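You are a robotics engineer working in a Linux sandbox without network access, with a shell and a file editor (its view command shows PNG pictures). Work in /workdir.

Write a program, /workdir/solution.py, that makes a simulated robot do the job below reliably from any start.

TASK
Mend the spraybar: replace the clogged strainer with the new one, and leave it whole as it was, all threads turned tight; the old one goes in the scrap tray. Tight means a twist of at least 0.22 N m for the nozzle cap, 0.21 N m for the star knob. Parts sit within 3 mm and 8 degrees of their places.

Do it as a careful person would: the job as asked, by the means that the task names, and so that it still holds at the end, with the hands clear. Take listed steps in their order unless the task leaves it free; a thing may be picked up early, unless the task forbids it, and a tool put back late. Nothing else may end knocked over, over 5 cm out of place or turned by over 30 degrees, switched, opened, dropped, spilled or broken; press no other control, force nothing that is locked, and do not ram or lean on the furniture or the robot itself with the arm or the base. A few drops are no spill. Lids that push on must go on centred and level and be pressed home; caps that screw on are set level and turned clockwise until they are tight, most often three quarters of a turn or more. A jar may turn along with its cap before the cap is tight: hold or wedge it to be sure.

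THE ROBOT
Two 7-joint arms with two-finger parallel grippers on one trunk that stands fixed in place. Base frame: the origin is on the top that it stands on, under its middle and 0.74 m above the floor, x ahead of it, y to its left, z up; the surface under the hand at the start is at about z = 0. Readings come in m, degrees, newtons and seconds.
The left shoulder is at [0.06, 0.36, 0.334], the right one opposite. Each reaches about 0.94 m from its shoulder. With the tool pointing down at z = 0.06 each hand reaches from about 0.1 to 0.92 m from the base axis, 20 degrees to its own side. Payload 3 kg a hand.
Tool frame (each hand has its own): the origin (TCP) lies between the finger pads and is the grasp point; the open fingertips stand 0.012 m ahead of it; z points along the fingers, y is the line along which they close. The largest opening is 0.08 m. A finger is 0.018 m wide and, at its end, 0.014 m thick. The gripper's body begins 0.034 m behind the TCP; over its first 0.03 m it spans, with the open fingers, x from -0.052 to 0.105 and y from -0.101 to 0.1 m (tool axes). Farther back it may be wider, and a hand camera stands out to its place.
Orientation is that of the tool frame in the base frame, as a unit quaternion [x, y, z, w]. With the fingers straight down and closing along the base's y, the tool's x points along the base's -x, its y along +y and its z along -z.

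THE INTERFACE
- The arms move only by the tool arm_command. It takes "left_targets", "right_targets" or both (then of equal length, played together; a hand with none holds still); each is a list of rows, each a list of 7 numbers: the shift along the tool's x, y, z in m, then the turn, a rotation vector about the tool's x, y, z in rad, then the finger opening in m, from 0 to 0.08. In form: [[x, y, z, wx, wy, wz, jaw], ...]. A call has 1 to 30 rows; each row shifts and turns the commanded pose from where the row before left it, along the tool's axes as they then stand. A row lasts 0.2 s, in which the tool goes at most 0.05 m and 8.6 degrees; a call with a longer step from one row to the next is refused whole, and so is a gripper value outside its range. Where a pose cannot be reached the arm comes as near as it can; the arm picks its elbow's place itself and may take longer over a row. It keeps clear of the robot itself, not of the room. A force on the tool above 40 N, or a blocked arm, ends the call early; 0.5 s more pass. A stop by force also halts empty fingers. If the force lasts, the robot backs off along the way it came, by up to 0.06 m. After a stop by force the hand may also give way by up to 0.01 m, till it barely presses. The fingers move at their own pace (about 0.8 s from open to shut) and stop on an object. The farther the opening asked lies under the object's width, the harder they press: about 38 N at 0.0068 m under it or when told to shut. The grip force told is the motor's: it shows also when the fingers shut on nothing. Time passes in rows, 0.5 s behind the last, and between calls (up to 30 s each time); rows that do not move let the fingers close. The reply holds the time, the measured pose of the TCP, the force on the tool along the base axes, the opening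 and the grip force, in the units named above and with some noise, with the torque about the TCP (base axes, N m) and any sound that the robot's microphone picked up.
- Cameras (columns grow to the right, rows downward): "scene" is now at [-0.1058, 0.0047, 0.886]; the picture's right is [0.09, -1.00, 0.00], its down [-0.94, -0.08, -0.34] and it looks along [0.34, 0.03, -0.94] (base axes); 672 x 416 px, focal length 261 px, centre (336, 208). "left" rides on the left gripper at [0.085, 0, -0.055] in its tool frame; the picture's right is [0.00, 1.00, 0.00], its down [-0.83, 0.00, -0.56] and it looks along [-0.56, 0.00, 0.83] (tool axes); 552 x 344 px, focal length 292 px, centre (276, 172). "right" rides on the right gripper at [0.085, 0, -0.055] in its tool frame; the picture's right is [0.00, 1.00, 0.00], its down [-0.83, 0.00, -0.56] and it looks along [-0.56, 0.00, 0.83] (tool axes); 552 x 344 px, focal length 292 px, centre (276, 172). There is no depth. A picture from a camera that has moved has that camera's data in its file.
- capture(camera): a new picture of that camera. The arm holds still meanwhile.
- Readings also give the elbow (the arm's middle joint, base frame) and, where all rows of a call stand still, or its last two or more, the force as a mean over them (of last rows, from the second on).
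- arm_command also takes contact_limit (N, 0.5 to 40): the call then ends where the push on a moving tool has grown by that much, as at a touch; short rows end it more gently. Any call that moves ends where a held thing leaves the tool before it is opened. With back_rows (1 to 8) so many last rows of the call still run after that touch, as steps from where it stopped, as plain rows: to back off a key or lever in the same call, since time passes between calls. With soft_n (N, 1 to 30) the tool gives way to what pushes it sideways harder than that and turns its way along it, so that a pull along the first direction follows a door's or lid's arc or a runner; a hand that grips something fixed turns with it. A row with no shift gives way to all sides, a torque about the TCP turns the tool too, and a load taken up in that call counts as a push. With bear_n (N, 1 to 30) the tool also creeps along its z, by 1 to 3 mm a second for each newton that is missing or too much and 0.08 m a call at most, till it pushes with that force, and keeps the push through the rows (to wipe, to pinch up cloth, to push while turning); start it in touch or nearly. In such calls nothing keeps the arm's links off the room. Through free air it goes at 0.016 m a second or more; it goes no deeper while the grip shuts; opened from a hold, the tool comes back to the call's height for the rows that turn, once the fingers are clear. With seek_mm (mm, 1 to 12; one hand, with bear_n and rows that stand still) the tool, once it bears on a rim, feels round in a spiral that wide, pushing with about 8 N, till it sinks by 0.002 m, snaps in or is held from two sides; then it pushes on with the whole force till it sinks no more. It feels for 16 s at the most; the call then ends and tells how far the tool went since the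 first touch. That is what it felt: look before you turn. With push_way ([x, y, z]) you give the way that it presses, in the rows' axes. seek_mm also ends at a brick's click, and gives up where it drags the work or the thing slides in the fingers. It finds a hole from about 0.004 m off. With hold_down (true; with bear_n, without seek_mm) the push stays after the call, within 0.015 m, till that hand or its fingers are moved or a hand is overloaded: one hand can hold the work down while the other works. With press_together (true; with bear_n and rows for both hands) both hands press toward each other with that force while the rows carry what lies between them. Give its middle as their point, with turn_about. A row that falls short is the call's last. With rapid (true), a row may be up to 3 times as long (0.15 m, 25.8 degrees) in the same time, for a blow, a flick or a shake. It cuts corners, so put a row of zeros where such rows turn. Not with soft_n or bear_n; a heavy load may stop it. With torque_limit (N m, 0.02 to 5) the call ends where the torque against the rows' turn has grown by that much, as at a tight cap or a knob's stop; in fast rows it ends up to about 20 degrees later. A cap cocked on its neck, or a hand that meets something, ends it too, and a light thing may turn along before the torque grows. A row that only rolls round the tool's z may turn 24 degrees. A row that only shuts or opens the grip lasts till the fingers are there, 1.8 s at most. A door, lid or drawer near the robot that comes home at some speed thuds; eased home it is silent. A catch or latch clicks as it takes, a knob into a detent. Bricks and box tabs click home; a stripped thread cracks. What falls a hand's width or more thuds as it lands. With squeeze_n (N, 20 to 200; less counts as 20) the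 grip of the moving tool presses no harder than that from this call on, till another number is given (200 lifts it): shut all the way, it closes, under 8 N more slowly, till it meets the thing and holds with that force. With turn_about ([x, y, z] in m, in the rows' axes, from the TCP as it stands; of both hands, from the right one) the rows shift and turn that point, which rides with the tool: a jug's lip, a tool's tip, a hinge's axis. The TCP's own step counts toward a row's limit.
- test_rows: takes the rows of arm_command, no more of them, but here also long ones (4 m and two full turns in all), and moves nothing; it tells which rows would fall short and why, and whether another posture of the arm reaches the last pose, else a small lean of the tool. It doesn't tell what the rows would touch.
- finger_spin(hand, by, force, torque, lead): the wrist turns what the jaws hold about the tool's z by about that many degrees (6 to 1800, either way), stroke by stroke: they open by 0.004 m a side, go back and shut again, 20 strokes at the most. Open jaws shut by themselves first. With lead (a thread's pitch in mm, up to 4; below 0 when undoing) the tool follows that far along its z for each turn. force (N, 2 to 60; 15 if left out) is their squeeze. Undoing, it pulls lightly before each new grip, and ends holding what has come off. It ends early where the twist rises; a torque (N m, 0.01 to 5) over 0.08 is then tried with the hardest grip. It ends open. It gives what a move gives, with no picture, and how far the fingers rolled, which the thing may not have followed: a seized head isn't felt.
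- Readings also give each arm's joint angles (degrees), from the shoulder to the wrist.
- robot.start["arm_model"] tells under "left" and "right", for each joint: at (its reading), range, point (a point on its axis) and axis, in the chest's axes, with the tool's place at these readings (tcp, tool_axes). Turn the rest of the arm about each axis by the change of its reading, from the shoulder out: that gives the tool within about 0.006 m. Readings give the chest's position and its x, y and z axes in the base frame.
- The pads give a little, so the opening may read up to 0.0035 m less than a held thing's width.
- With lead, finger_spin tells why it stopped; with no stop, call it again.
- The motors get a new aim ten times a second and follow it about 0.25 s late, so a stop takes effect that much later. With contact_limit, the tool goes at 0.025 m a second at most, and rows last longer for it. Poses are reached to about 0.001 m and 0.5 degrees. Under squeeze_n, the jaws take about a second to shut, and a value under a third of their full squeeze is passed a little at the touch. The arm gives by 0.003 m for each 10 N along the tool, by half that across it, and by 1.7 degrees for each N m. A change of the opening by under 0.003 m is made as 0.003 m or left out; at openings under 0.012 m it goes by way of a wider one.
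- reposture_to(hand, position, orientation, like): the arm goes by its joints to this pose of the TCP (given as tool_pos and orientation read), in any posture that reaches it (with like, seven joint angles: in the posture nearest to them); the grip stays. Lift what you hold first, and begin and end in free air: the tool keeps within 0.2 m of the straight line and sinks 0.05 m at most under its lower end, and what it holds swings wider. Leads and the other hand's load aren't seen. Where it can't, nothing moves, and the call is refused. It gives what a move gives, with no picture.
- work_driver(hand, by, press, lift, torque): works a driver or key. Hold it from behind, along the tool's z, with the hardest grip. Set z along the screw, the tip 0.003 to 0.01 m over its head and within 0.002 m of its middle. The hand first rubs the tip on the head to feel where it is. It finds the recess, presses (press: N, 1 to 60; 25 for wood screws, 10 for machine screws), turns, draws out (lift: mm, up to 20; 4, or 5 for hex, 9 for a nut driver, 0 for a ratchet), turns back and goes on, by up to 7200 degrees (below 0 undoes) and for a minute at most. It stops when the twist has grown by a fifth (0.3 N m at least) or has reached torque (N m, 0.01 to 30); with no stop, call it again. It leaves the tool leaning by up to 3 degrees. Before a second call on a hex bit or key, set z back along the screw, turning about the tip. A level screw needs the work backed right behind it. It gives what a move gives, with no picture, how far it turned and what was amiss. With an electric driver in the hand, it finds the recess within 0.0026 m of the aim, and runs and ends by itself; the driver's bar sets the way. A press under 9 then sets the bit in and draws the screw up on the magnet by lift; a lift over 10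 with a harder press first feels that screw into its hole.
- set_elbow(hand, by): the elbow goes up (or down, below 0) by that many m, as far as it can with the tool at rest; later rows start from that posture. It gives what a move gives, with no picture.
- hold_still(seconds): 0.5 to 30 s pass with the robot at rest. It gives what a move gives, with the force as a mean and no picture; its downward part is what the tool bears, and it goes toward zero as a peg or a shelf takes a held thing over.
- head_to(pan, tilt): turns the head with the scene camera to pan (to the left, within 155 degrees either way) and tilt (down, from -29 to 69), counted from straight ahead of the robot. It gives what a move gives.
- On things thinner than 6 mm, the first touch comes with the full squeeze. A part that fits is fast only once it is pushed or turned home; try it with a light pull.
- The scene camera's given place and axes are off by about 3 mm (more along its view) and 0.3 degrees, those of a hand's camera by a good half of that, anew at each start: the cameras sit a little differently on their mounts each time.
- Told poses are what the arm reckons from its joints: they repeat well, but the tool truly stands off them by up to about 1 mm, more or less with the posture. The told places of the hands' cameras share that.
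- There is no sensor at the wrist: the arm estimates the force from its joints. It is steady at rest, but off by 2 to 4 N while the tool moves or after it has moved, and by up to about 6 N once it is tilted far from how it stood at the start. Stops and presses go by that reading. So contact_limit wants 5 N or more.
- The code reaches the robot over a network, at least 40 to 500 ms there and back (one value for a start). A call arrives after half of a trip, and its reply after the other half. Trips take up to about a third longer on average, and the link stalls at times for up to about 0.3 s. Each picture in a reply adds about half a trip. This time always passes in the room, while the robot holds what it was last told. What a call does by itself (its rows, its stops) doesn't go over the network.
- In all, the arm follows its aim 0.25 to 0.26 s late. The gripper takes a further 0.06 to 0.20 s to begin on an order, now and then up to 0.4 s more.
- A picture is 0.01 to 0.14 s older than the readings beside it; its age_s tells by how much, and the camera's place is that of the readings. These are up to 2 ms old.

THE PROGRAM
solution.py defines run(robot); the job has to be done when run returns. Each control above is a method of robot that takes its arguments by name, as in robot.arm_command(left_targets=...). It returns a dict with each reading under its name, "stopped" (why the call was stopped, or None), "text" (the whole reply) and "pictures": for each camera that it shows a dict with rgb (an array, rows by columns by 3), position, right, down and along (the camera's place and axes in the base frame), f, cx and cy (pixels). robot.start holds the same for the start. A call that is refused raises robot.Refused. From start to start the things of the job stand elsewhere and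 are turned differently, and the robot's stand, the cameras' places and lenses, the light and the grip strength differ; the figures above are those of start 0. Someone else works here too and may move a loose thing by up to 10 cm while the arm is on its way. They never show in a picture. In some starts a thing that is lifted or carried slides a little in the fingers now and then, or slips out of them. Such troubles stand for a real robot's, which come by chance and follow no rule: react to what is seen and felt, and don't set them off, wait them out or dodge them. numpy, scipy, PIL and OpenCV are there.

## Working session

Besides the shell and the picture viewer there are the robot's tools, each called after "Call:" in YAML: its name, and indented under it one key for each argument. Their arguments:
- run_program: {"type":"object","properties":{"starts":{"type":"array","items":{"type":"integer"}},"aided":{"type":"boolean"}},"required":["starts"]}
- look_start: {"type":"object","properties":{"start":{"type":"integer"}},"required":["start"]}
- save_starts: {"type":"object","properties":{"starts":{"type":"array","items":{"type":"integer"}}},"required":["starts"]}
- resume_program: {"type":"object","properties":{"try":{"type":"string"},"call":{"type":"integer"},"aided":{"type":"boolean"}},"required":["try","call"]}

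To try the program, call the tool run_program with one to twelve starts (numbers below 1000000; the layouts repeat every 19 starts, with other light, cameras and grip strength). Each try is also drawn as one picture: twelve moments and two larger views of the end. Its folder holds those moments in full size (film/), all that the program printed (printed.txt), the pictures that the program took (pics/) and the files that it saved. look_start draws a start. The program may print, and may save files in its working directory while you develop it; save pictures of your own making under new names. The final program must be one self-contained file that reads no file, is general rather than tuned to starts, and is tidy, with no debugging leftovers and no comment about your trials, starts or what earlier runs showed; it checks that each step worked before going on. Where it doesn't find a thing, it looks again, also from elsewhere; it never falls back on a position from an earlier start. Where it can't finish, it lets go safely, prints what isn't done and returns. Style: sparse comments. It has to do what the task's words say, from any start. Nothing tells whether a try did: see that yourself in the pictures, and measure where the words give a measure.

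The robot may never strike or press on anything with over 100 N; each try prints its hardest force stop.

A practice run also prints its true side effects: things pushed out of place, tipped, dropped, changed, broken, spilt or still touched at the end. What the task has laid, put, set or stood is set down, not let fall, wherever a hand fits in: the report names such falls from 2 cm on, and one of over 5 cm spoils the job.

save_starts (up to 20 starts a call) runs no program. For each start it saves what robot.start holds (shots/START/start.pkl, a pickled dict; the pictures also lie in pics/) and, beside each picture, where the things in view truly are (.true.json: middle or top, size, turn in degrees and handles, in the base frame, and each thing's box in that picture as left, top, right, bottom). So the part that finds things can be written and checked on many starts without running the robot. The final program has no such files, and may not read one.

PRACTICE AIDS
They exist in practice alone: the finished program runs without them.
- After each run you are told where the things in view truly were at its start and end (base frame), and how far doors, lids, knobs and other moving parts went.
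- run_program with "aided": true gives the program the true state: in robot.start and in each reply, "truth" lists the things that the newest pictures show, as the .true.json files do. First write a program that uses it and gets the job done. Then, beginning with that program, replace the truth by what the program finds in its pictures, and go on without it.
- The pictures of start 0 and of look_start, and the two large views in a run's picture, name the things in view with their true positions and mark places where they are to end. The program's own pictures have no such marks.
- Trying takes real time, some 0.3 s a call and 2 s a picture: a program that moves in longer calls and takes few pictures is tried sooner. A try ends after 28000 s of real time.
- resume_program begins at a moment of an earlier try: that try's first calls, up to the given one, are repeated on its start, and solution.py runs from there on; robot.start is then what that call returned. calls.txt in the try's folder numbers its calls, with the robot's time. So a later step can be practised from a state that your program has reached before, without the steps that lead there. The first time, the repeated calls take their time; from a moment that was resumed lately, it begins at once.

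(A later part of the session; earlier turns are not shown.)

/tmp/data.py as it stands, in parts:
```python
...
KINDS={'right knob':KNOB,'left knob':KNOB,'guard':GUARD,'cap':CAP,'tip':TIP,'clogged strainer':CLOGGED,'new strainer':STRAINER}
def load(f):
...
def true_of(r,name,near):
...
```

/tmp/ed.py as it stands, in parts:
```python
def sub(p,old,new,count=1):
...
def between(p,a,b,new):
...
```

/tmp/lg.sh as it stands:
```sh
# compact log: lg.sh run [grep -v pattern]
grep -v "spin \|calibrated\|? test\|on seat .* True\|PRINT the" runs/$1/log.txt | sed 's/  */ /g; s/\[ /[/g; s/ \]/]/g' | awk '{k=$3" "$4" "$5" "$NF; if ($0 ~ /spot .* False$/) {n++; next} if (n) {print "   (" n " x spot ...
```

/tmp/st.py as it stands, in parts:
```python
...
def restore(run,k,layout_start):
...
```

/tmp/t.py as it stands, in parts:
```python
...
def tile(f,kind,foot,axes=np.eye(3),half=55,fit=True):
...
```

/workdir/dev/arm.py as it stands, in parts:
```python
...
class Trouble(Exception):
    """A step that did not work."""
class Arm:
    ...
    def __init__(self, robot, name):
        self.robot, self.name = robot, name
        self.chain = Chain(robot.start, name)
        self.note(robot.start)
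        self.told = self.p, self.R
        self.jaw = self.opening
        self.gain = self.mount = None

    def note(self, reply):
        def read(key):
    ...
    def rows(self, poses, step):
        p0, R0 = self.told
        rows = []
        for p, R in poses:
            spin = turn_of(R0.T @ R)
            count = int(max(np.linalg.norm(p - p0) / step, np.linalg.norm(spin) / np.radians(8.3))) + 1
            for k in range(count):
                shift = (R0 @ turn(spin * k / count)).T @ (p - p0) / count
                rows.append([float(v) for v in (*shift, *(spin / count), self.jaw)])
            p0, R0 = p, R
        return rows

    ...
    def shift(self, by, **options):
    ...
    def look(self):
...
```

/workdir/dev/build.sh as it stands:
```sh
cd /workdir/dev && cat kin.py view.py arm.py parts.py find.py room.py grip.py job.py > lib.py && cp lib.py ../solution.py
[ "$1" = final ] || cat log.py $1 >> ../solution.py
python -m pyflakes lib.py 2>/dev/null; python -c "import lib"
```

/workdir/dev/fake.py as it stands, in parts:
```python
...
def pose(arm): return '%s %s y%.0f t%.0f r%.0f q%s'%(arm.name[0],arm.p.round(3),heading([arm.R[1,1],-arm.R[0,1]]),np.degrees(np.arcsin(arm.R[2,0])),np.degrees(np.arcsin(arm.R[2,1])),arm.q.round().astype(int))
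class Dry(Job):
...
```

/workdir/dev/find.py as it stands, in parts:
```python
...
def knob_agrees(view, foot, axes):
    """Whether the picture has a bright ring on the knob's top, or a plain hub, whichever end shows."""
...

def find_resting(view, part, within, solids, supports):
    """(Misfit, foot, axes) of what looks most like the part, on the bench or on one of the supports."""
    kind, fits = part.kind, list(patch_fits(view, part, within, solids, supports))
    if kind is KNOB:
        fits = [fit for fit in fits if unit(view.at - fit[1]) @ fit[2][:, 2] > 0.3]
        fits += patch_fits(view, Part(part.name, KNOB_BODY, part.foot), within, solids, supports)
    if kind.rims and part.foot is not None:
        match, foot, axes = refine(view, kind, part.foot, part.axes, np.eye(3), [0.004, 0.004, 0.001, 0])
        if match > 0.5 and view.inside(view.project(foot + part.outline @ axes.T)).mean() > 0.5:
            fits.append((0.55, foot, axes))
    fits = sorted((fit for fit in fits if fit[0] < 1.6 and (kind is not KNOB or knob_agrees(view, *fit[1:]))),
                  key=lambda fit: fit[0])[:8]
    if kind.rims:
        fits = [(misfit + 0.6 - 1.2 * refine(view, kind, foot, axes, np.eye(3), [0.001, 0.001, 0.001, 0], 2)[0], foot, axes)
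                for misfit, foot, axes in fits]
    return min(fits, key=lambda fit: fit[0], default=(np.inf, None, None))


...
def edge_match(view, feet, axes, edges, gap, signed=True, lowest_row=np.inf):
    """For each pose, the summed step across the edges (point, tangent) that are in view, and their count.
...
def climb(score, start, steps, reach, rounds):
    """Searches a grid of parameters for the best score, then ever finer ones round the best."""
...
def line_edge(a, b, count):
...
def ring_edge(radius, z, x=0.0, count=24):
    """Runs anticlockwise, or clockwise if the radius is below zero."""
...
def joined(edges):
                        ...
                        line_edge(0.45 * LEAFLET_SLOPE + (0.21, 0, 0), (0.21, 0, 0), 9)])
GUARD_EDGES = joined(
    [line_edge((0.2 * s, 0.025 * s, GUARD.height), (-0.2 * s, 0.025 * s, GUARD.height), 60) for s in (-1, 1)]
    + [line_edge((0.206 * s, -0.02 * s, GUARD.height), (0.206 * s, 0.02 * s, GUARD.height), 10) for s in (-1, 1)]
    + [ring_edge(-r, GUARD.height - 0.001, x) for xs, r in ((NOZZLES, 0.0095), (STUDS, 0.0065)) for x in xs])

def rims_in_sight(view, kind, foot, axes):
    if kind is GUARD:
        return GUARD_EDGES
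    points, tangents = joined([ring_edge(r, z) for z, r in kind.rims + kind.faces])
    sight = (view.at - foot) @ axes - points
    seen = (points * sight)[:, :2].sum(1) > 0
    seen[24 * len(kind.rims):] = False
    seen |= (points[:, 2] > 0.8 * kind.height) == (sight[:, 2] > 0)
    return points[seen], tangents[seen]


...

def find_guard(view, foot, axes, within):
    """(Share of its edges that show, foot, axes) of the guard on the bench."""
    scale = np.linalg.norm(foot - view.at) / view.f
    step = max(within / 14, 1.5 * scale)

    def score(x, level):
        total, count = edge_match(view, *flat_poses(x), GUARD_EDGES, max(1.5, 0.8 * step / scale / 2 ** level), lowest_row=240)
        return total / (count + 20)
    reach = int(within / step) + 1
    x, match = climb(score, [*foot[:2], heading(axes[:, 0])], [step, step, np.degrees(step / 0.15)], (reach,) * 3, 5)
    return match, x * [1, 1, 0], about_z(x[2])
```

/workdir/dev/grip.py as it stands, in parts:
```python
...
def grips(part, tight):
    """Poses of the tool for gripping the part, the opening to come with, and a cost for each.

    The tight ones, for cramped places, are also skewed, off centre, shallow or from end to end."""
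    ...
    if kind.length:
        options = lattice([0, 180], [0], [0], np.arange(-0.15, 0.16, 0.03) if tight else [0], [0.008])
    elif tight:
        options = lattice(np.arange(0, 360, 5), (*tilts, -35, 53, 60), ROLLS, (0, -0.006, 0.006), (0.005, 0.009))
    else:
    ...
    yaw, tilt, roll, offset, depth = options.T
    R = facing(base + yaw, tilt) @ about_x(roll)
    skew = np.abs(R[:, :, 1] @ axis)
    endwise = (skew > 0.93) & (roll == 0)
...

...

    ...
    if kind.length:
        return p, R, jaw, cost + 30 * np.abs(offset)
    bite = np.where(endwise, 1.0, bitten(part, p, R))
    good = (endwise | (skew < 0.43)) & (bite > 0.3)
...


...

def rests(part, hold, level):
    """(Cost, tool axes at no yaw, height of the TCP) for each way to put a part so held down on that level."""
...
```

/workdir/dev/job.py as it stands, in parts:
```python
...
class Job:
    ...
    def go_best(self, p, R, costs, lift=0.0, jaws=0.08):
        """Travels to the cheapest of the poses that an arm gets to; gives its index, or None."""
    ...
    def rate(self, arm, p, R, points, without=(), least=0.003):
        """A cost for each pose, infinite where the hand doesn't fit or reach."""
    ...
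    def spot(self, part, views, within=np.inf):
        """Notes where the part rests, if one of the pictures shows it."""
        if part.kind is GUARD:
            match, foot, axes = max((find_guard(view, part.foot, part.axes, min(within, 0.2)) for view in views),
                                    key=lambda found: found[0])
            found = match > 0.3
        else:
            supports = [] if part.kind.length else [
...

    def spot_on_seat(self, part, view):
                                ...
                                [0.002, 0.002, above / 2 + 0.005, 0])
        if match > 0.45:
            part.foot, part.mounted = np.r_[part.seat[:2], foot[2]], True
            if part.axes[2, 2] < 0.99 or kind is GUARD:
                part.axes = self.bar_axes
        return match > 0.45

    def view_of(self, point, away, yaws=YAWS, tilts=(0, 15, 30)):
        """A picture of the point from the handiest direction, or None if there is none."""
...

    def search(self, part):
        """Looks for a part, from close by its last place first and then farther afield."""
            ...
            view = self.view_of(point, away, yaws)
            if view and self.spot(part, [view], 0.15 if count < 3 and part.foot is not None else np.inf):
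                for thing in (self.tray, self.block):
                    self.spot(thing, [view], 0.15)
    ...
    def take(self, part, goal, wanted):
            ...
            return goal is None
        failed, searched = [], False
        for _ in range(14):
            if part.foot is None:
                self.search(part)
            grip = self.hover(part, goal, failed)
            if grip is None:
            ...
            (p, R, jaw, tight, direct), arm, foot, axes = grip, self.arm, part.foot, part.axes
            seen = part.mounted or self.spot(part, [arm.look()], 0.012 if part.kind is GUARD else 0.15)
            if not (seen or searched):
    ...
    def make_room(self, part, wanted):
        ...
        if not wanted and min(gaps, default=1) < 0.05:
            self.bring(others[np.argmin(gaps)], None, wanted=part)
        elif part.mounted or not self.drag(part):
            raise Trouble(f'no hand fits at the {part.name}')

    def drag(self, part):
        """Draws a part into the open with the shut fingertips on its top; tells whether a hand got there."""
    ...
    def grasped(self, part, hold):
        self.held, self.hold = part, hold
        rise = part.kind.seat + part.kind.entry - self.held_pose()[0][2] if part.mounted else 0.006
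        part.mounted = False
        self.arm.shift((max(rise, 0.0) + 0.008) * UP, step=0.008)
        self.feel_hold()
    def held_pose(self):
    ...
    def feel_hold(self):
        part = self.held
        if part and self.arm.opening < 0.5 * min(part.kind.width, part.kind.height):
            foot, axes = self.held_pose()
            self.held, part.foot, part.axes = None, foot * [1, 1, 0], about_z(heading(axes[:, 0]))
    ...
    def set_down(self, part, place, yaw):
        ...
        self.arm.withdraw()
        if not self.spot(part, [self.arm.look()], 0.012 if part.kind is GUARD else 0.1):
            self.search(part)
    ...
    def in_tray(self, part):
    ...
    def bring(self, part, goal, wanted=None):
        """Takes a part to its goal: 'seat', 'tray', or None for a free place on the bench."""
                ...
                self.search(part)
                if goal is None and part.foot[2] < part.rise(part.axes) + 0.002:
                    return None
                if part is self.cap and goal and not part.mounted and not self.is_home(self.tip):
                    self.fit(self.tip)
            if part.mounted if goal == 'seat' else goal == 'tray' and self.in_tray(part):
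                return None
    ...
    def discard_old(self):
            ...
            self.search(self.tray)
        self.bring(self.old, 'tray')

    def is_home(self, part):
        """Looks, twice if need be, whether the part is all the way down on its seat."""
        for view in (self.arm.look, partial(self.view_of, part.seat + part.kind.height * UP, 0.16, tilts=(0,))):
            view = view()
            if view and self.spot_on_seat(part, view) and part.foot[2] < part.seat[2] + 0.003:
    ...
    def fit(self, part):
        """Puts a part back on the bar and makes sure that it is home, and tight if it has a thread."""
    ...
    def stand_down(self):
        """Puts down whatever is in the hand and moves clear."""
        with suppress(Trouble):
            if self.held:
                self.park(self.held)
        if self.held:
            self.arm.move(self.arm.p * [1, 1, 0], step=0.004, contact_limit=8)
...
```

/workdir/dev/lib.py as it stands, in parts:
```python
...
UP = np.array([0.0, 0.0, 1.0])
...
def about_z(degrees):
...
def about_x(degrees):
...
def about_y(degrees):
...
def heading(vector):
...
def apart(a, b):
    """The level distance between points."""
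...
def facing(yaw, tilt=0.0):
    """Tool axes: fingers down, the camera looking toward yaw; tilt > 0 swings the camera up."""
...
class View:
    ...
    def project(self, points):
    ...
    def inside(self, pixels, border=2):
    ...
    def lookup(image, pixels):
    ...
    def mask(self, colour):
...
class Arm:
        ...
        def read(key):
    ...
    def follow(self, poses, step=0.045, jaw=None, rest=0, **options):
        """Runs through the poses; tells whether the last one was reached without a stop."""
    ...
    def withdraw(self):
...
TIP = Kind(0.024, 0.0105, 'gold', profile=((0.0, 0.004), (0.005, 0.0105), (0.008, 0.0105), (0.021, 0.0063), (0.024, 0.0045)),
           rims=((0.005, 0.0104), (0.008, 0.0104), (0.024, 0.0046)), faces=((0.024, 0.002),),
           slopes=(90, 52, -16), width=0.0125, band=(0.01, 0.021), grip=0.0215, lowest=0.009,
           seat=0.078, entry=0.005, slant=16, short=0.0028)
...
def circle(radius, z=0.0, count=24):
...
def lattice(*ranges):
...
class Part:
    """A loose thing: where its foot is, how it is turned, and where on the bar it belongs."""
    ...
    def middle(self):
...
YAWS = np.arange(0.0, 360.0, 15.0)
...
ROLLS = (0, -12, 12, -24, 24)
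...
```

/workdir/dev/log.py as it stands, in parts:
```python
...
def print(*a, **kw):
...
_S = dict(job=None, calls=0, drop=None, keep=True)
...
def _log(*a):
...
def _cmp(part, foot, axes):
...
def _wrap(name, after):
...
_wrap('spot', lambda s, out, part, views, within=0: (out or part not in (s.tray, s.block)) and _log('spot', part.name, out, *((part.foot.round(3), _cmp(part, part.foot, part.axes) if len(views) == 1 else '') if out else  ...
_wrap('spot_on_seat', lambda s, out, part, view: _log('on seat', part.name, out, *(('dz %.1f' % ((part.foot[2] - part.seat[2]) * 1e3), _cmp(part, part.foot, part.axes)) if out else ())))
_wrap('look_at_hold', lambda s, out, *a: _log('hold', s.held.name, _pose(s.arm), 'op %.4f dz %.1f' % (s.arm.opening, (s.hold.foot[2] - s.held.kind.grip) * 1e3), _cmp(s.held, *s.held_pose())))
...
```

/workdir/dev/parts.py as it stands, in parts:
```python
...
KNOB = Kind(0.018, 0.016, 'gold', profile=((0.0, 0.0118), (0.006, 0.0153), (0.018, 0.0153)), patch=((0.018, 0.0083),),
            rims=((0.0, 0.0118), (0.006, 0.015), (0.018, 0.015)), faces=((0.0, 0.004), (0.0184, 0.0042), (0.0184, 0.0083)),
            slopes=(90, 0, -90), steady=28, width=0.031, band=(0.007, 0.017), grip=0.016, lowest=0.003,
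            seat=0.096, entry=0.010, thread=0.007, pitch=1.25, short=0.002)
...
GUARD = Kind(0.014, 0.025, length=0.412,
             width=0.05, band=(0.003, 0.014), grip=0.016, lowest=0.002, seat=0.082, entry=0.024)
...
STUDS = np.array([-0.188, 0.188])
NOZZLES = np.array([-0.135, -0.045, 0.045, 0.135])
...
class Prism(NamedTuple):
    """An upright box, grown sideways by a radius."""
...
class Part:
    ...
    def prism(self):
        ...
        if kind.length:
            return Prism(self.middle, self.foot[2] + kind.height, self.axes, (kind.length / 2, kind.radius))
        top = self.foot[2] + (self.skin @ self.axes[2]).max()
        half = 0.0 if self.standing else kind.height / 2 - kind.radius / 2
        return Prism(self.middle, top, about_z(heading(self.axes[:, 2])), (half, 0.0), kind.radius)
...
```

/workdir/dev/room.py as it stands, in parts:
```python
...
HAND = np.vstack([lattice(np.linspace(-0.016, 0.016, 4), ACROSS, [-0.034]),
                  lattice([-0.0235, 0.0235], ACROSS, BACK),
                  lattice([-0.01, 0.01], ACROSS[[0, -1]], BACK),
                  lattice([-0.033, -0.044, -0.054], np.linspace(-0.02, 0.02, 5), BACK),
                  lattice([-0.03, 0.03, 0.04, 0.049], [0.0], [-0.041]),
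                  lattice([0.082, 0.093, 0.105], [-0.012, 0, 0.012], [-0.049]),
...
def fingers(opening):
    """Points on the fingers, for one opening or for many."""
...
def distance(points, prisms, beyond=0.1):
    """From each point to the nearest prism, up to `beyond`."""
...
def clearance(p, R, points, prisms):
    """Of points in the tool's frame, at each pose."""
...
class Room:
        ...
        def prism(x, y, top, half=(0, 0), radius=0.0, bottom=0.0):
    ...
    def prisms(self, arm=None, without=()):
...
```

View /tmp/a.png

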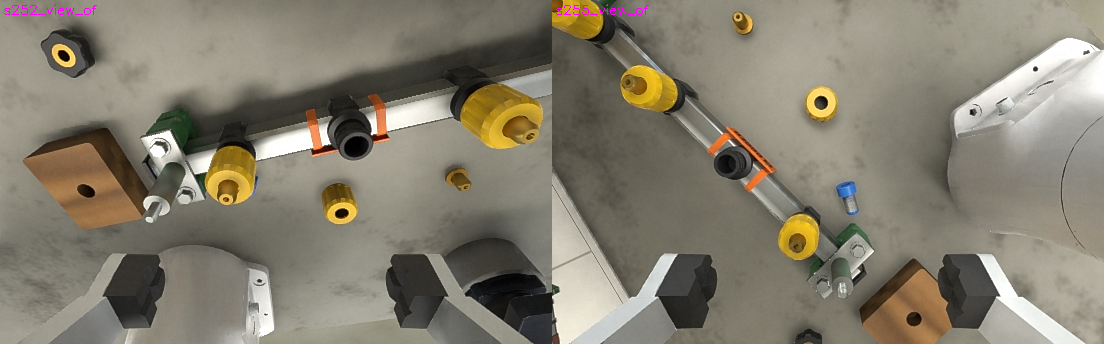

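```bash
cd /workdir; export OMP_NUM_THREADS=1; cat /tmp/ed.py; python - <<'E'
exec(open('/tmp/ed.py').read())
between('job.py','    def drag(self, part):','    def grasped(self','''    def drag(self, part):
        """Draws a part into the open with the shut fingertips on its top; tells whether a hand got there."""
        moves = np.vstack([circle(length, 0.0, 16) for length in (0.06, 0.03)])
        gaps = distance(np.linspace(part.middle, part.middle + moves, 11)[1:], self.room.prisms(without=[part]))
        rolling = np.linalg.norm(np.cross(moves, part.axes[:, 2]), axis=1) * (not part.standing)
        merit = gaps[-1] + 5 * gaps.min(0).clip(0, part.kind.radius + 0.002) - 0.5 * rolling
        yaw, tilt, roll, x, y = lattice(YAWS, (0, -12, 12, -24, 24, 40), ROLLS[:3], (-0.005, 0, 0.005), np.linspace(-0.012, 0.012, 5)).T
        R, points = facing(yaw, tilt) @ about_x(roll), np.vstack([HAND, fingers(0.0)])
        tips = fingers(0.0)[fingers(0.0)[:, 2] > 0.01]
        heights = R[:, 2] @ tips.T
        lowest = heights < heights.min(1, keepdims=True) + 0.0005
        touch = lowest @ tips / lowest.sum(1, keepdims=True) + np.c_[x * (tilt == 0), y * (roll == 0), 0 * x]
        p = np.r_[part.middle[:2], part.prism().top] - (R @ touch[..., None])[..., 0]
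        start = {arm: 100 * np.hypot(x, y) + np.abs(tilt) / 30 + np.abs(roll) / 12 + self.rate(arm, p, R, points, [part], 0.002)
                 for arm in self.arms}
        for move in moves[np.argsort(-merit)[:12]]:
            costs = {arm: cost.copy() for arm, cost in start.items()}
            for arm, cost in costs.items():
                for share in (1, 0.5):
                    fits = np.isfinite(cost)
                    cost[fits] += self.rate(arm, p[fits] + share * move, R[fits], points, [part], 0.002) / 2
            k = self.go_best(p, R, costs, 0.015, 0.0)
            if k is not None:
                arm = self.arm
                arm.move(p[k] - 0.004 * UP, step=0.002, contact_limit=8)
                arm.follow([(arm.p - 0.0015 * UP + share * move, R[k]) for share in (0, 1)], step=0.005, contact_limit=20)
                part.foot = part.foot + (arm.p - p[k]) * [1, 1, 0]
                arm.withdraw()
                self.search(part)
                return True
        return False

''')
E
sh dev/build.sh; cat > /tmp/i3.py <<'E'
exec(open('/tmp/st.py').read())
j=restore('033_start200',7,10)
part=j.new
part.foot=np.array([.22,.268,.007]); part.axes=about_z(-124)@about_y(82)
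Dry.search=lambda s,part: print('   dragged to',part.foot,pose(s.arm))
t=time.time()
try: j.bring(part,'seat')
except Trouble as e: print(e)
print(time.time()-t)
E
python /tmp/i3.py
```

```text
def sub(p,old,new,count=1):
    p='/workdir/dev/'+p; s=open(p).read()
    assert s.count(old)>=1,(p,old)
    assert count!=1 or s.count(old)==1,(p,old,s.count(old))
    open(p,'w').write(s.replace(old,new))
def between(p,a,b,new):
    p='/workdir/dev/'+p; s=open(p).read()
    i=s.index(a); j=s.index(b,i) if b else len(s)
    open(p,'w').write(s[:i]+new+s[j:])
no hand fits at the new strainer
2.4703078269958496
```

```bash
cd /workdir; export OMP_NUM_THREADS=1; cat > /tmp/i4.py <<'E'
exec(open('/tmp/st.py').read())
j=restore('033_start200',7,10)
part=j.new
part.foot=np.array([.22,.268,.007]); part.axes=about_z(-124)@about_y(82)
yaw,tilt,roll=lattice(np.arange(0,360,5.),(0,-12,12,-24,24,40,50,60),ROLLS).T
R=facing(yaw,tilt)@about_x(roll)
for jaw,side in ((0,0),(0.08,1),(0.08,-1)):
  pts=np.vstack([HAND,fingers(jaw)]); tips=fingers(jaw); tips=tips[(tips[:,2]>.01)&(tips[:,1]*side>=0)]
  h=R[:,2]@tips.T; low=h<h.min(1,keepdims=True)+.0005; touch=low@tips/low.sum(1,keepdims=True)
  p=np.r_[part.middle[:2],part.prism().top]-(R@touch[...,None])[...,0]
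  for a in j.arms:
    cl=clearance(p,R,pts,j.room.prisms(a,[part])); ok=(cl>.002)&(p[:,2]+(R[:,2]@pts.T).min(1)>.004)
    c=j.rate(a,p,R,pts,[part],.002)
    print(jaw,side,a.name,ok.sum(),np.isfinite(c).sum())
    if a.name=='right': print(np.c_[yaw,tilt,roll,cl*1e3,c][ok][::max(1,ok.sum()//12)].round(1).tolist())
print(j.room.things['left'],j.room.things['leaflet'][0], [(q.name,q.foot) for q in j.room.parts])
E
python /tmp/i4.py
```

```text
0 0 right 2 2
[[180.0, 12.0, 0.0, 2.7, 3.0], [185.0, 12.0, 0.0, 2.7, 3.0]]
0 0 left 2 0
0.08 1 right 23 27
[[0.0, -24.0, -12.0, 7.1, inf], [5.0, -24.0, -12.0, 4.4, inf], [150.0, 0.0, 24.0, 3.9, 2.7], [155.0, 0.0, 24.0, 4.4, 2.5], [160.0, 0.0, 24.0, 5.2, 2.3], [160.0, 12.0, 24.0, 7.2, 2.0], [165.0, 0.0, 24.0, 5.3, 2.2], [165.0, 12.0, 24.0, 8.4, 1.8], [170.0, 0.0, 24.0, 6.7, 2.0], [170.0, -12.0, 24.0, 3.7, 2.8], [170.0, 12.0, 24.0, 7.1, 2.0], [175.0, 0.0, 24.0, 3.4, 2.7], [175.0, -12.0, 24.0, 3.3, 2.9], [175.0, 12.0, 24.0, 4.2, 2.6], [180.0, 0.0, 12.0, 2.1, 3.0], [180.0, 12.0, 24.0, 2.9, 2.9], [185.0, 0.0, 12.0, 2.3, 3.0], [190.0, 0.0, 12.0, 2.6, 2.9], [345.0, -12.0, 0.0, 2.7, 3.2], [350.0, -12.0, 0.0, 4.7, 2.5], [350.0, -24.0, -12.0, 3.7, inf], [355.0, -12.0, 0.0, 2.8, 2.9], [355.0, -24.0, -12.0, 8.5, inf]]
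0.08 1 left 35 0
0.08 -1 right 21 26
[[160.0, 0.0, -12.0, 3.2, 2.7], [165.0, 0.0, -12.0, 3.3, 2.7], [165.0, 12.0, 0.0, 6.0, 2.2], [170.0, 0.0, 0.0, 6.9, 1.9], [170.0, 0.0, -12.0, 3.5, 2.6], [170.0, 12.0, 0.0, 10.4, 1.4], [170.0, 24.0, 12.0, 3.7, inf], [175.0, 0.0, 0.0, 5.1, 2.3], [175.0, 0.0, -12.0, 3.5, 2.7], [175.0, 12.0, 0.0, 11.9, 1.2], [175.0, 24.0, 12.0, 8.5, inf], [180.0, 0.0, -12.0, 3.5, 2.7], [180.0, 12.0, 0.0, 9.9, 1.5], [180.0, 24.0, 12.0, 7.1, inf], [185.0, 12.0, 0.0, 6.1, 2.2], [185.0, 24.0, 12.0, 4.4, inf], [240.0, 40.0, -24.0, 2.4, inf], [245.0, 40.0, -24.0, 5.8, inf], [250.0, 40.0, -24.0, 9.1, inf], [255.0, 40.0, -24.0, 4.9, inf], [265.0, 50.0, -24.0, 2.3, inf]]
0.08 -1 left 36 0
[Prism(middle=array([0.06 , 0.36 , 0.334]), top=0.16, axes=array([[1., 0., 0.],
       [0., 1., 0.],
       [0., 0., 1.]]), half=(0.0, 0.0), radius=0.101, bottom=0.0), Prism(middle=array([0.06 , 0.36 , 0.334]), top=0.4, axes=array([[1., 0., 0.],
       [0., 1., 0.],
       [0., 0., 1.]]), half=(0.0, 0.0), radius=0.073, bottom=0.0)] Prism(middle=array([0.413, 0.035, 0.   ]), top=np.float64(0.022083333333333333), axes=array([[ 0.004, -1.   ,  0.   ],
       [ 1.   ,  0.004,  0.   ],
       [ 0.   ,  0.   ,  1.   ]]), half=(0.213, np.float64(0.1)), radius=0.0, bottom=0.0) [('right knob', array([ 0.142, -0.1  ,  0.   ])), ('left knob', array([0.361, 0.339, 0.   ])), ('guard', array([ 0.46, -0.44,  0.  ])), ('cap', array([0.161, 0.16 , 0.   ])), ('tip', array([0.16 , 0.039, 0.   ])), ('clogged strainer', array([ 0.259, -0.238,  0.   ])), ('new strainer', array([0.22 , 0.268, 0.007])), ('tray', array([ 0.259, -0.236,  0.   ])), ('block', array([0.251, 0.386, 0.   ]))]
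```

```bash
cd /workdir; export OMP_NUM_THREADS=1; python - <<'E'
exec(open('/tmp/ed.py').read())
sub('grip.py','def rests(part, hold, level):','''def touches(part):
    """Poses and openings of the tool that have the lowest fingertip on the part's top, and a cost for each."""
    yaw, tilt, roll, jaw, side = lattice(np.arange(0, 360, 5), (0, -12, 12, -24, 24, 40), ROLLS, (0, 0.025, 0.05, 0.08), (-1, 1)).T
    R, points = facing(yaw, tilt) @ about_x(roll), fingers(jaw)
    heights = (points * R[:, None, 2]).sum(2)
    lowest = (heights < heights.min(1, keepdims=True) + 0.0005) & (points[..., 1] * side[:, None] >= 0)
    good = lowest.any(1)
    touch = (points * lowest[..., None]).sum(1)[good] / lowest[good].sum(1, keepdims=True)
    p = np.r_[part.middle[:2], part.prism().top] - (R[good] @ touch[..., None])[..., 0]
    return p, R[good], jaw[good], (np.abs(tilt) / 30 + np.abs(roll) / 15)[good]


def rests(part, hold, level):''')
between('job.py','    def drag(self, part):','    def grasped(self','''    def drag(self, part):
        """Draws a part into the open with a fingertip on its top; tells whether a hand got there."""
        moves = np.vstack([circle(length, 0.0, 16) for length in (0.06, 0.03)])
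        gaps = distance(np.linspace(part.middle, part.middle + moves, 11)[1:], self.room.prisms(without=[part]))
        rolling = np.linalg.norm(np.cross(moves, part.axes[:, 2]), axis=1) * (not part.standing)
        merit = gaps[-1] + 5 * gaps.min(0).clip(0, part.kind.radius + 0.002) - 0.5 * rolling
        p, R, jaw, cost = touches(part)
        points = np.concatenate([np.tile(HAND, (len(p), 1, 1)), fingers(jaw)], 1)
        start = {arm: cost + self.rate(arm, p, R, points, [part], 0.002) for arm in self.arms}
        for move in moves[np.argsort(-merit)[:12]]:
            costs = {arm: cost.copy() for arm, cost in start.items()}
            for arm, cost in costs.items():
                for share in np.linspace(1, 0.25, 4):
                    fits = np.flatnonzero(np.isfinite(cost))
                    cost[fits] += self.rate(arm, p[fits] + share * move, R[fits], points[fits], [part], 0.002) / 4
            k = self.go_best(p, R, costs, 0.015, jaw)
            if k is not None:
                arm = self.arm
                arm.move(p[k] - 0.004 * UP, step=0.002, contact_limit=8)
                arm.follow([(arm.p - 0.0015 * UP + share * move, R[k]) for share in (0, 1)], step=0.005, contact_limit=20)
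                part.foot = part.foot + (arm.p - p[k]) * [1, 1, 0]
                arm.withdraw()
                self.search(part)
                return True
        return False

''')
E
sh dev/build.sh; python /tmp/i3.py
```

```text
   dragged to [0.199 0.247 0.007] r [0.196 0.186 0.065] y180 t12 r-0 q[ 86  28  -9 125 -18  25 -86]
   take new strainer r [0.181 0.216 0.019] y76 t-8 r-0 q[ 79  37   0 122   0  14   3]
   put  new strainer r [ 0.398 -0.291  0.013] y136 t-8 r-0 q[   0   19   12  159   20    8 -145]
   take new strainer r [ 0.394 -0.289  0.01 ] y116 t-15 r0 q[ -10   21   22  157   41   10 -147]
   put  new strainer r [ 0.38  -0.281  0.028] y-94 t61 r-0 q[-30  26  18 152  77  54   5]
   take new strainer r [ 0.38  -0.28   0.032] y116 t-0 r0 q[  14   14    0  166    0    1 -102]
17.373746871948242
```

```bash
cd /workdir; python /tmp/m.py /tmp/a.png 4 0.62 runs/032_start12/s{446,449,452,461,464,475,484,487}_*.pkl; sh /tmp/lg.sh 032_start3 | sed -n '/STEP 5/,$p' | head -22; ls runs/032_start3/*.pkl | sed -n '28,40p' | tr '\n' ' '
```

```text
[180 877] == STEP 5 take out the tip
[182 882] hover tip ('r [0.21 0.095 0.135] yaw 90 tilt -0 roll 0', 'jaw 0.025', '', '')
[199 892] DROPPED tip [0.1939 0.0915 0.1157]
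[205 906] hover tip ('r [0.21 0.096 0.13] yaw 90 tilt -0 roll 0', 'jaw 0.025', '', '')
[217 920] on seat tip False
   (2 x spot False)
[226 929] spot tip True [0.208 0.094 0.074] lean 0
[226 929] spot block True [0.203 0.346 0.] lean 0
[228 937] hover tip ('r [0.206 0.091 0.133] yaw -135 tilt 25 roll 0', 'jaw 0.025', '', '')
[229 937] spot tip True [0.211 0.097 0.074] lean 0
[231 942] hover tip ('r [0.212 0.101 0.133] yaw -105 tilt -27 roll 0', 'jaw 0.025', '', '')
   (1 x spot False)
[235 945] on seat tip False
[238 947] spot tip True [0.212 0.102 0.073] lean 0
[240 956] hover tip ('r [0.213 0.105 0.133] yaw 75 tilt 25 roll -0', 'jaw 0.025', '', '')
   (1 x spot False)
[255 975] hover tip ('r [0.21 0.095 0.136] yaw 105 tilt 0 roll 0', 'jaw 0.025', '', '')
[269 993] hover tip ('r [0.21 0.096 0.13] yaw 75 tilt -0 roll -0', 'jaw 0.025', '', '')
[283 1016] hover tip ('r [0.211 0.095 0.133] yaw -105 tilt 0 roll -0', 'jaw 0.025', '', '')
[295 1030] on seat tip False
   (1 x spot False)
[302 1042] spot tip True [0.209 0.096 0.076] lean 0
runs/032_start3/s1070_take.pkl runs/032_start3/s1073_view_of.pkl runs/032_start3/s1076_view_of.pkl runs/032_start3/s128_view_of.pkl runs/032_start3/s148_view_of.pkl runs/032_start3/s151_view_of.pkl runs/032_start3/s156_straddle.pkl runs/032_start3/s177_view_of.pkl runs/032_start3/s180_view_of.pkl runs/032_start3/s203_view_of.pkl runs/032_start3/s217_view_of.pkl runs/032_start3/s220_view_of.pkl runs/032_start3/s223_view_of.pkl 
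```

View /tmp/a.png

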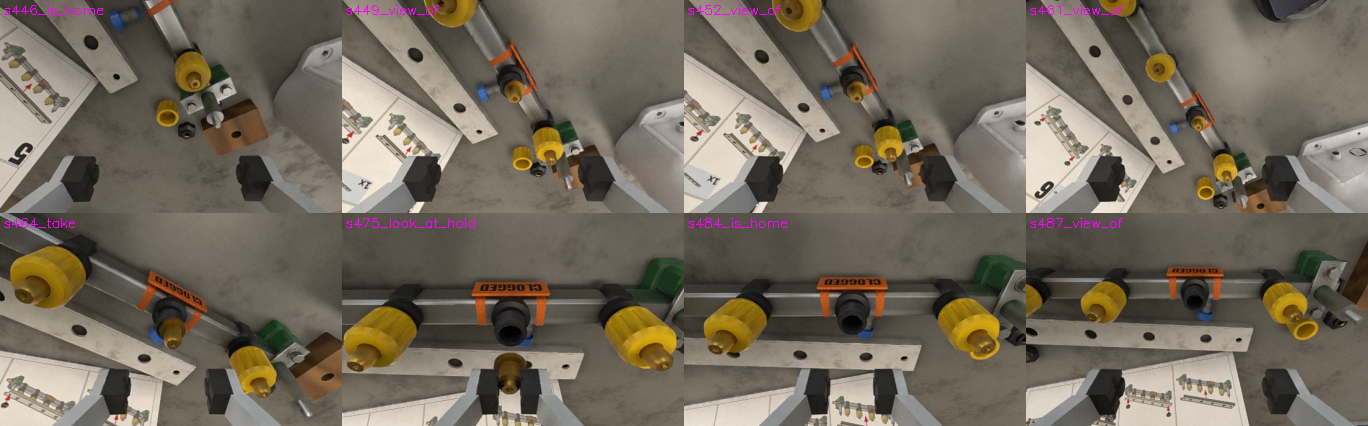

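```bash
cd /workdir; python - <<'E'
exec(open('/tmp/data.py').read())
from PIL import Image
ims=[]
for f in ('s203_view_of','s217_view_of','s229_take','s235_view_of'):
    r,s,v=load(f'runs/032_start3/{f}.pkl'); c=v.project(np.array([.21,.095,.085])).astype(int)
    im=list(r['pictures'].values())[0]['rgb']; im=np.pad(im,((60,60),(60,60),(0,0)))[c[1]+10:c[1]+110,c[0]+10:c[0]+110]
    ims.append(cv2.resize(im,None,fx=2.6,fy=2.6,interpolation=cv2.INTER_CUBIC)); print(true_of(r,'tip',np.array([.21,.095,.085])))
Image.fromarray(np.hstack(ims)).save('/tmp/a.png')
E
sed -n '/STEP 5/,$p' runs/032_start3/log.txt | head -12 | cut -c1-140
```

```text
None
None
None
None
[180  877] == STEP 5 take out the tip
[182  882] hover tip ('r [0.21  0.095 0.135] yaw 90 tilt -0 roll 0', 'jaw 0.025', '', '')
[199  892] DROPPED tip [0.1939 0.0915 0.1157]
[199  899] PRINT the tip slipped out
[203  902] on seat tip True dz -3.8 lean 0
[205  906] hover tip ('r [0.21  0.096 0.13 ] yaw 90 tilt -0 roll 0', 'jaw 0.025', '', '')
[217  920] on seat tip False
[220  922] spot tip False
[223  926] spot tip False
[226  929] spot tip True [0.208 0.094 0.074] lean 0
[226  929] spot block True [0.203 0.346 0.   ] lean 0
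[228  937] hover tip ('r [0.206 0.091 0.133] yaw -135 tilt 25 roll 0', 'jaw 0.025', '', '')
```

View /tmp/a.png

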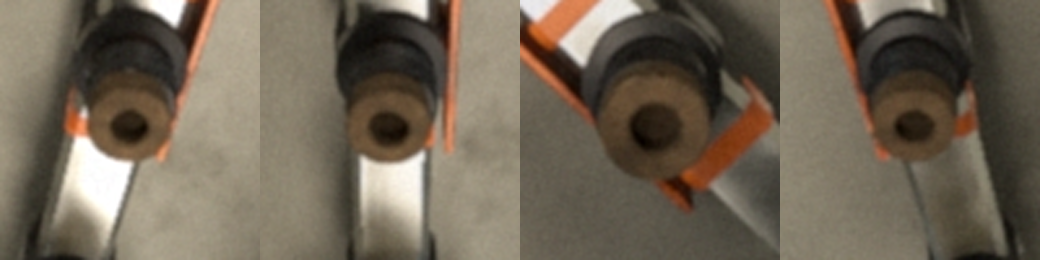

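```bash
cd /workdir; export OMP_NUM_THREADS=1; cat > /tmp/c1.py <<'E'
exec(open('/tmp/data.py').read())
import re,collections
def share(view,part,foot,axes):
    inner=np.linspace(part.outline.mean(0),part.outline,8)[2:-1].reshape(-1,3)
    px=view.project(foot+inner@axes.T); px=px[view.inside(px)]
    return view.lookup(np.float32(view.mask(part.kind.colour)),px).mean() if len(px) else 0
res=collections.defaultdict(list)
for run in sorted(glob.glob('runs/033*')+glob.glob('runs/026*')):
    for m in re.finditer(r'\[(\d+) +\d+\] on seat (.*) True dz (\S+)',open(run+'/log.txt').read()):
        name=m[2]
        if name=='guard': continue
        f=glob.glob(run+'/s%03d_*.pkl'%int(m[1]))[0]; r,s,v=load(f); part=Part(name,KINDS[name]); seat=s['parts'][name][3]
        res[name].append(share(v,part,seat+float(m[3])/1000*UP,np.eye(3)))
        if name in('new strainer',): res['tip on new'].append(share(v,Part('',TIP),seat*[1,1,0]+.074*UP,np.eye(3)))
    for f in glob.glob(run+'/s*_take.pkl'):
        r,s,v=load(f)
        for name in ('cap','tip','new strainer','left knob','right knob'):
            foot,axes,mo,seat=s['parts'][name]
            if foot is not None and not mo and apart(foot,s['p'])<.02: res['take '+name].append(share(v,Part(name,KINDS[name]),foot,axes))
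for f in ('s203_view_of','s217_view_of','s229_take','s235_view_of'):
    r,s,v=load(f'runs/032_start3/{f}.pkl'); res['false'].append(share(v,Part('',TIP),np.array([.21,.095,.074]),np.eye(3)))
for k,v in res.items(): print(k,len(v),np.sort(v)[:6],np.median(v).round(2),max(v).round(2))
E
python /tmp/c1.py
```

```text
new strainer 21 [0.95 0.96 0.98 0.98 0.98 0.99] 1.0 1.0
tip on new 21 [0. 0. 0. 0. 0. 0.] 0.0 0.11
tip 21 [0.98 0.99 0.99 1.   1.   1.  ] 1.0 1.0
cap 21 [0.97 1.   1.   1.   1.   1.  ] 1.0 1.0
left knob 20 [0.61 0.62 0.64 0.64 0.64 0.66] 0.7 0.85
right knob 20 [0.61 0.62 0.64 0.64 0.65 0.65] 0.7 0.93
take new strainer 26 [0.87 0.89 0.91 0.97 0.97 0.97] 1.0 1.0
take tip 24 [0.   0.92 0.99 1.   1.   1.  ] 1.0 1.0
take left knob 23 [0.   0.62 0.63 0.64 0.65 0.66] 0.69 0.97
take right knob 24 [0.   0.   0.   0.59 0.62 0.62] 0.66 0.78
take cap 21 [0.88 0.92 0.92 0.93 0.94 0.94] 0.97 0.99
clogged strainer 1 [0.84] 0.84 0.84
false 4 [0.03 0.04 0.09 0.11] 0.06 0.11
```

```bash
cd /workdir; export OMP_NUM_THREADS=1; python - <<'E'
exec(open('/tmp/ed.py').read())
# colour check
sub('find.py','def find_resting(view','''def coloured(view, part, foot, axes):
    """Whether the picture has the part's colour where the part would show."""
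    pixels = view.project(foot + np.linspace(part.outline.mean(0), part.outline, 8)[2:-1] @ axes.T)
    return view.lookup(np.float32(view.mask(part.kind.colour)), pixels)[view.inside(pixels)].sum() > 0.35 * view.inside(pixels).sum()


def find_resting(view''')
sub('find.py','''    fits = sorted((fit for fit in fits if fit[0] < 1.6 and (kind is not KNOB or knob_agrees(view, *fit[1:]))),
                  key=lambda fit: fit[0])[:8]
''','''    agrees = partial(knob_agrees, view) if kind is KNOB else partial(coloured, view, part)
    fits = sorted((fit for fit in fits if fit[0] < 1.6 and (kind.length or agrees(*fit[1:]))), key=lambda fit: fit[0])[:8]
''')
sub('job.py','''        if match > 0.45:
            part.foot, part.mounted = np.r_[part.seat[:2], foot[2]], True
            if part.axes[2, 2] < 0.99 or kind is GUARD:
                part.axes = self.bar_axes
        return match > 0.45
''','''        found = match > 0.45 and (kind is GUARD or coloured(view, part, foot, self.bar_axes))
        if found:
            part.foot, part.mounted = np.r_[part.seat[:2], foot[2]], True
            if part.axes[2, 2] < 0.99 or kind is GUARD:
                part.axes = self.bar_axes
        return found
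''')
# guard
between('find.py','def find_guard(',None,'''def guard_match(views, feet, axes, gap, edges=GUARD_EDGES):
    total, count = np.sum([edge_match(view, feet, axes, edges, gap, lowest_row=240) for view in views], 0)
    return total / (count + 20)


def find_guard(view, foot, axes, within):
    """(Share of its edges that show, foot, axes) of the guard, shifted and turned in its own plane."""
    scale = np.linalg.norm(foot - view.at) / view.f
    step = max(within / 14, 1.5 * scale)

    def poses(x):
        return foot + (x * [1, 1, 0]) @ axes.T, axes @ about_z(x[:, 2])
    x, match = climb(lambda x, level: guard_match([view], *poses(x), max(1.5, 0.8 * step / scale / 2 ** level)),
                     np.zeros(3), [step, step, np.degrees(step / 0.15)], (int(within / step) + 1,) * 3, 5)
    return match, *(v[0] for v in poses(x[None]))


def gauge_guard(views, foot, axes):
    """(Share of its edges that show, foot, axes) of a guard that may rest on other things, or lie upside down.

    The first picture shows it as if it lay flat at the given pose."""
    def poses(x):
        along, heights, aside, roll = x[:, :1], x[:, 1:3], x[:, 3:5], x[:, 5]
        ends = foot + np.stack([along + [-0.15, 0.15], aside, 0 * aside + GUARD.height], -1) @ axes.T
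        ends += (views[0].at - ends) * (heights / (views[0].at[2] - GUARD.height))[..., None]
        run = (ends[:, 1] - ends[:, 0]).T
        turned = about_z(heading(run)) @ about_y(-heading([np.hypot(*run[:2]), run[2]])) @ about_x(roll)
        return ends.mean(1) - GUARD.height * turned[..., 2], turned
    x, _ = climb(lambda x, level: guard_match(views, *poses(x), 6.0 / 2 ** level), [0, 0.06, 0.06, 0, 0, 0],
                 [0.01, 0.015, 0.015, 0.007, 0.007, 0], (14, 4, 4, 2, 2, 0), 2)
    fits = []
    for edges, way_up in ((GUARD_EDGES, np.eye(3)), (OVERTURNED_EDGES, about_x(180))):
        best, match = climb(lambda x, level: guard_match(views, *poses(x), max(1.5, 4.0 / 2 ** level), edges), x,
                            [0.003, 0.005, 0.005, 0.002, 0.002, 8.0], (1, 2, 2, 1, 1, 3), 4)
        place, turned = (v[0] for v in poses(best[None]))
        fits.append((match, place + turned @ (UP - way_up[2]) * GUARD.height / 2, turned @ way_up))
    return max(fits, key=lambda fit: fit[0])
''')
between('find.py','GUARD_EDGES = joined(','def rims_in_sight','''GUARD_EDGES, OVERTURNED_EDGES = (joined(
    [line_edge((0.2 * s, 0.025 * s, GUARD.height), (-0.2 * s, 0.025 * s, GUARD.height), 60) for s in (-1, 1)]
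    + [line_edge((0.206 * s, -0.02 * s, web), (0.206 * s, 0.02 * s, web), 10) for s in (-1, 1)]
    + [ring_edge(-r, web - 0.001, x) for xs, r in ((NOZZLES, 0.0095), (STUDS, 0.0065)) for x in xs]) for web in (GUARD.height, 0.002))


''')
sub('job.py','''            match, foot, axes = max((find_guard(view, part.foot, part.axes, min(within, 0.2)) for view in views),
                                    key=lambda found: found[0])
            found = match > 0.3
''','''            match, foot, axes = find_guard(views[0], part.foot, part.axes, 0.012)
            found = match > 0.3
''')
sub('job.py','    def view_of(self','''    def spot_guard(self, view, point):
        """Notes how the guard lies, if the picture shows it round the point and pictures from other sides agree."""
        guard = self.guard
        match, foot, axes = find_guard(view, point * [1, 1, 0], about_z(heading(guard.axes[:, 0])), 0.2)
        if match < 0.2:
            return False
        yaw = self.arm.yaw
        others = [self.view_of(foot, 0.32, yaw + side * YAWS[4:12], (0, 15)) for side in (1, -1)]
        match, foot, axes = gauge_guard([view, *filter(None, others)], foot, axes)
        if match < 0.4:
            return False
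        if axes[2, 2] > 0 and foot[2] + guard.rise(axes) < 0.008:
            foot, axes = foot * [1, 1, 0], about_z(heading(axes[:, 0]))
        guard.foot, guard.axes, guard.mounted = foot, axes, False
        if axes[2, 2] < 0:
            raise Trouble('the guard lies upside down')
        return True

    def view_of(self''')
sub('job.py','''            if view and self.spot(part, [view], 0.15 if count < 3 and part.foot is not None else np.inf):
''','''            within = 0.15 if count < 3 and part.foot is not None else np.inf
            if view and (self.spot_guard(view, point) if part is self.guard else self.spot(part, [view], within)):
''')
sub('job.py',"self.spot(part, [arm.look()], 0.012 if part.kind is GUARD else 0.15)","self.spot(part, [arm.look()], 0.15)")
sub('job.py',"self.spot(part, [self.arm.look()], 0.012 if part.kind is GUARD else 0.1)","self.spot(part, [self.arm.look()], 0.1)")
sub('parts.py','''            return Prism(self.middle, self.foot[2] + kind.height, self.axes, (kind.length / 2, kind.radius))
        top = self.foot[2] + (self.skin @ self.axes[2]).max()
''','''            top = self.foot[2] + (self.outline @ self.axes[2]).max()
            return Prism(self.middle, top, about_z(heading(self.axes[:, 0])), (kind.length / 2, kind.radius))
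        top = self.foot[2] + (self.skin @ self.axes[2]).max()
''')
sub('grip.py','''        options = lattice([0, 180], [0], [0], np.arange(-0.15, 0.16, 0.03) if tight else [0], [0.008])
''','''        options = lattice([0, 180], [0], [0], *((np.linspace(-0.15, 0.15, 61), (0.008, 0.012)) if tight else ([0], [0.008])))
''')
sub('grip.py','''    R = facing(base + yaw, tilt) @ about_x(roll)
''','''    R = part.axes @ facing(yaw) if kind.length else facing(base + yaw, tilt) @ about_x(roll)
''')
sub('grip.py',"cost + 30 * np.abs(offset)\n","cost + 30 * np.abs(offset) + 500 * (depth - 0.008)\n")
sub('job.py','''        rise = part.kind.seat + part.kind.entry - self.held_pose()[0][2] if part.mounted else 0.006
''','''        height = self.held_pose()[0][2]
        rise = part.kind.seat + part.kind.entry - height if height > 0.04 else 0.006
''')
sub('job.py',"self.arm.shift((max(rise, 0.0) + 0.008) * UP, step=0.008)","self.arm.shift((max(rise, 0.006) + 0.008) * UP, step=0.008)")
sub('job.py','''        if part and self.arm.opening < 0.5 * min(part.kind.width, part.kind.height):
''','''        if part and ('left the tool' in self.arm.reply['text'] or self.arm.opening < 0.5 * min(part.kind.width, part.kind.height)):
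''')
sub('job.py','''                if goal is None and part.foot[2] < part.rise(part.axes) + 0.002:
                    return None
                if part is self.cap and goal and not part.mounted and not self.is_home(self.tip):
                    self.fit(self.tip)
            if part.mounted''','''                if goal is None and part.foot[2] < (0 if part is self.guard else part.rise(part.axes)) + 0.002:
                    return None
                if part is self.cap and goal and not part.mounted and not self.is_home(self.tip):
                    self.fit(self.tip)
                if goal == 'tray':
                    continue
            if part.mounted''')
sub('job.py','''        self.bring(self.old, 'tray')
''','''        try:
            self.bring(self.old, 'tray')
        except Trouble:
            if self.held or not self.in_tray(self.old):
                raise
''')
sub('job.py','''            self.bring(others[np.argmin(gaps)], None, wanted=part)
        elif part.mounted or not self.drag(part):
''','''            with suppress(Trouble):
                return self.bring(others[np.argmin(gaps)], None, wanted=part)
        if self.held or part.mounted or not self.drag(part):
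''')
sub('job.py','''        gaps = distance(np.linspace(part.middle, part.middle + moves, 11)[1:], self.room.prisms(without=[part]))
        rolling = np.linalg.norm(np.cross(moves, part.axes[:, 2]), axis=1) * (not part.standing)
        merit = gaps[-1] + 5 * gaps.min(0).clip(0, part.kind.radius + 0.002) - 0.5 * rolling
''','''        skin = part.foot + part.skin @ part.axes.T
        gaps = distance(skin + np.linspace(0.1, 1, 10)[:, None, None, None] * moves[:, None], self.room.prisms(without=[part]))
        rolling = np.linalg.norm(np.cross(moves, part.axes[:, 2]), axis=1) * (not part.standing)
        merit = (gaps[-1].min(1) + gaps[-1].mean(1)) / 2 - 0.5 * (gaps == 0).mean((0, 2)) - 0.5 * rolling
''')
# slow descents, give up after repeated knocks
sub('arm.py',"count = int(max(np.linalg.norm(p - p0) / step, np.linalg.norm(spin) / np.radians(8.3))) + 1",
 "sinking = min(p0[2], 0.2) - p[2]\n            count = int(max(np.linalg.norm(p - p0) / step, sinking / 0.013, np.linalg.norm(spin) / np.radians(8.3))) + 1")
sub('arm.py','''                self.told = self.p, self.R
                return False
''','''                self.told = self.p, self.R
                self.knocks += 'passed its limit' in reply['text']
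                return False
''')
sub('arm.py',"        self.gain = self.mount = None\n","        self.gain = self.mount = None\n        self.knocks = 0\n")
sub('job.py','''        failed, searched = [], False
        for _ in range(14):
''','''        failed, searched = [], False
        for _ in range(14):
            if sum(arm.knocks for arm in self.arms) > 3:
                raise Trouble('the hands keep running into something')
''')
sub('log.py',"_wrap('spot_on_seat'","_wrap('spot_guard', lambda s, out, *a: _log('spot_guard', out, *((s.guard.foot.round(3), 'yaw %.1f' % heading(s.guard.axes[:, 0]), _cmp(s.guard, s.guard.foot, s.guard.axes)) if out else ())))\n_gg = gauge_guard\ndef gauge_guard(views, foot, axes):\n    r = _gg(views, foot, axes); _log('gauge', len(views), foot.round(3), '-> %.2f' % r[0], r[1].round(3), r[2][2].round(3), _cmp(_S['job'].guard, *r[1:])); return r\n_wrap('spot_on_seat'")
E
cat > dev/x_guard.py <<'E'
DROP = {k: 1.0 for k in range(3, 30)}
_steps0 = _steps
def _steps(job):
    s = _steps0(job)
    return s[:4] + [s[10], ('take off the guard', partial(job.bring, job.guard, None))] * 2 + [s[10]]
E
sh dev/build.sh x_guard.py; python /tmp/i3.py; cat /tmp/reg.py | head -30
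```

```text
   dragged to [0.199 0.247 0.007] r [0.196 0.186 0.065] y180 t12 r-0 q[ 86  28  -9 125 -18  25 -86]
   take new strainer r [0.181 0.216 0.019] y76 t-8 r-0 q[ 79  37   0 122   0  14   3]
   put  new strainer r [ 0.398 -0.291  0.013] y136 t-8 r-0 q[   0   19   12  159   20    8 -145]
   take new strainer r [ 0.394 -0.289  0.01 ] y116 t-15 r-0 q[ -10   21   22  157   41   10 -147]
   put  new strainer r [ 0.38  -0.281  0.028] y-94 t61 r-0 q[-30  26  18 152  77  54   5]
   take new strainer r [ 0.38  -0.28   0.032] y116 t-0 r-0 q[  14   14    0  166    0    1 -102]
17.080475330352783
exec(open('/tmp/data.py').read())
import time
rows={}
for f in sorted(glob.glob('runs/02[456]_start*/s*_take.pkl')+glob.glob('runs/02[456]_start*/s*_set_down.pkl')):
    r,s,v=load(f)
    if not r.get('truth'): continue
    c=[(np.linalg.norm((q[0]-s['p'])[:2]),n) for n,q in s['parts'].items() if q[0] is not None and not q[2] and n in KINDS and n!='guard']
    if not c or min(c)[0]>0.04: continue
    n=min(c)[1]; P=Part(n,KINDS[n]); P.foot,P.axes=s['parts'][n][:2]
    t=true_of(r,n,P.middle)
    mf,ft,ax=find_resting(v,P,0.1,[],[])
    if t is None or np.linalg.norm(t['centre']-P.middle)>0.1:
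        if mf<1.2: print('ghost',f,n,mf)
        continue
    if mf>=1.2: print('miss',f,n,round(mf,2),t['centre'],t['tilt']); continue
    e=(np.array(t['centre'])-ft-ax[:,2]*P.kind.height/2)*1e3; lean=np.degrees(np.arccos(ax[2,2].clip(-1,1)))
    if abs(lean-t['tilt'])>15 or np.linalg.norm(e)>3.5: print('wrong',f,n,round(mf,2),e,round(lean),t['tilt'])
    else: rows.setdefault(n,[]).append((mf,np.hypot(*e[:2])))
for n,q in rows.items(): print(n,len(q),np.percentile(q,[50,90,100],axis=0).T.ravel())
```

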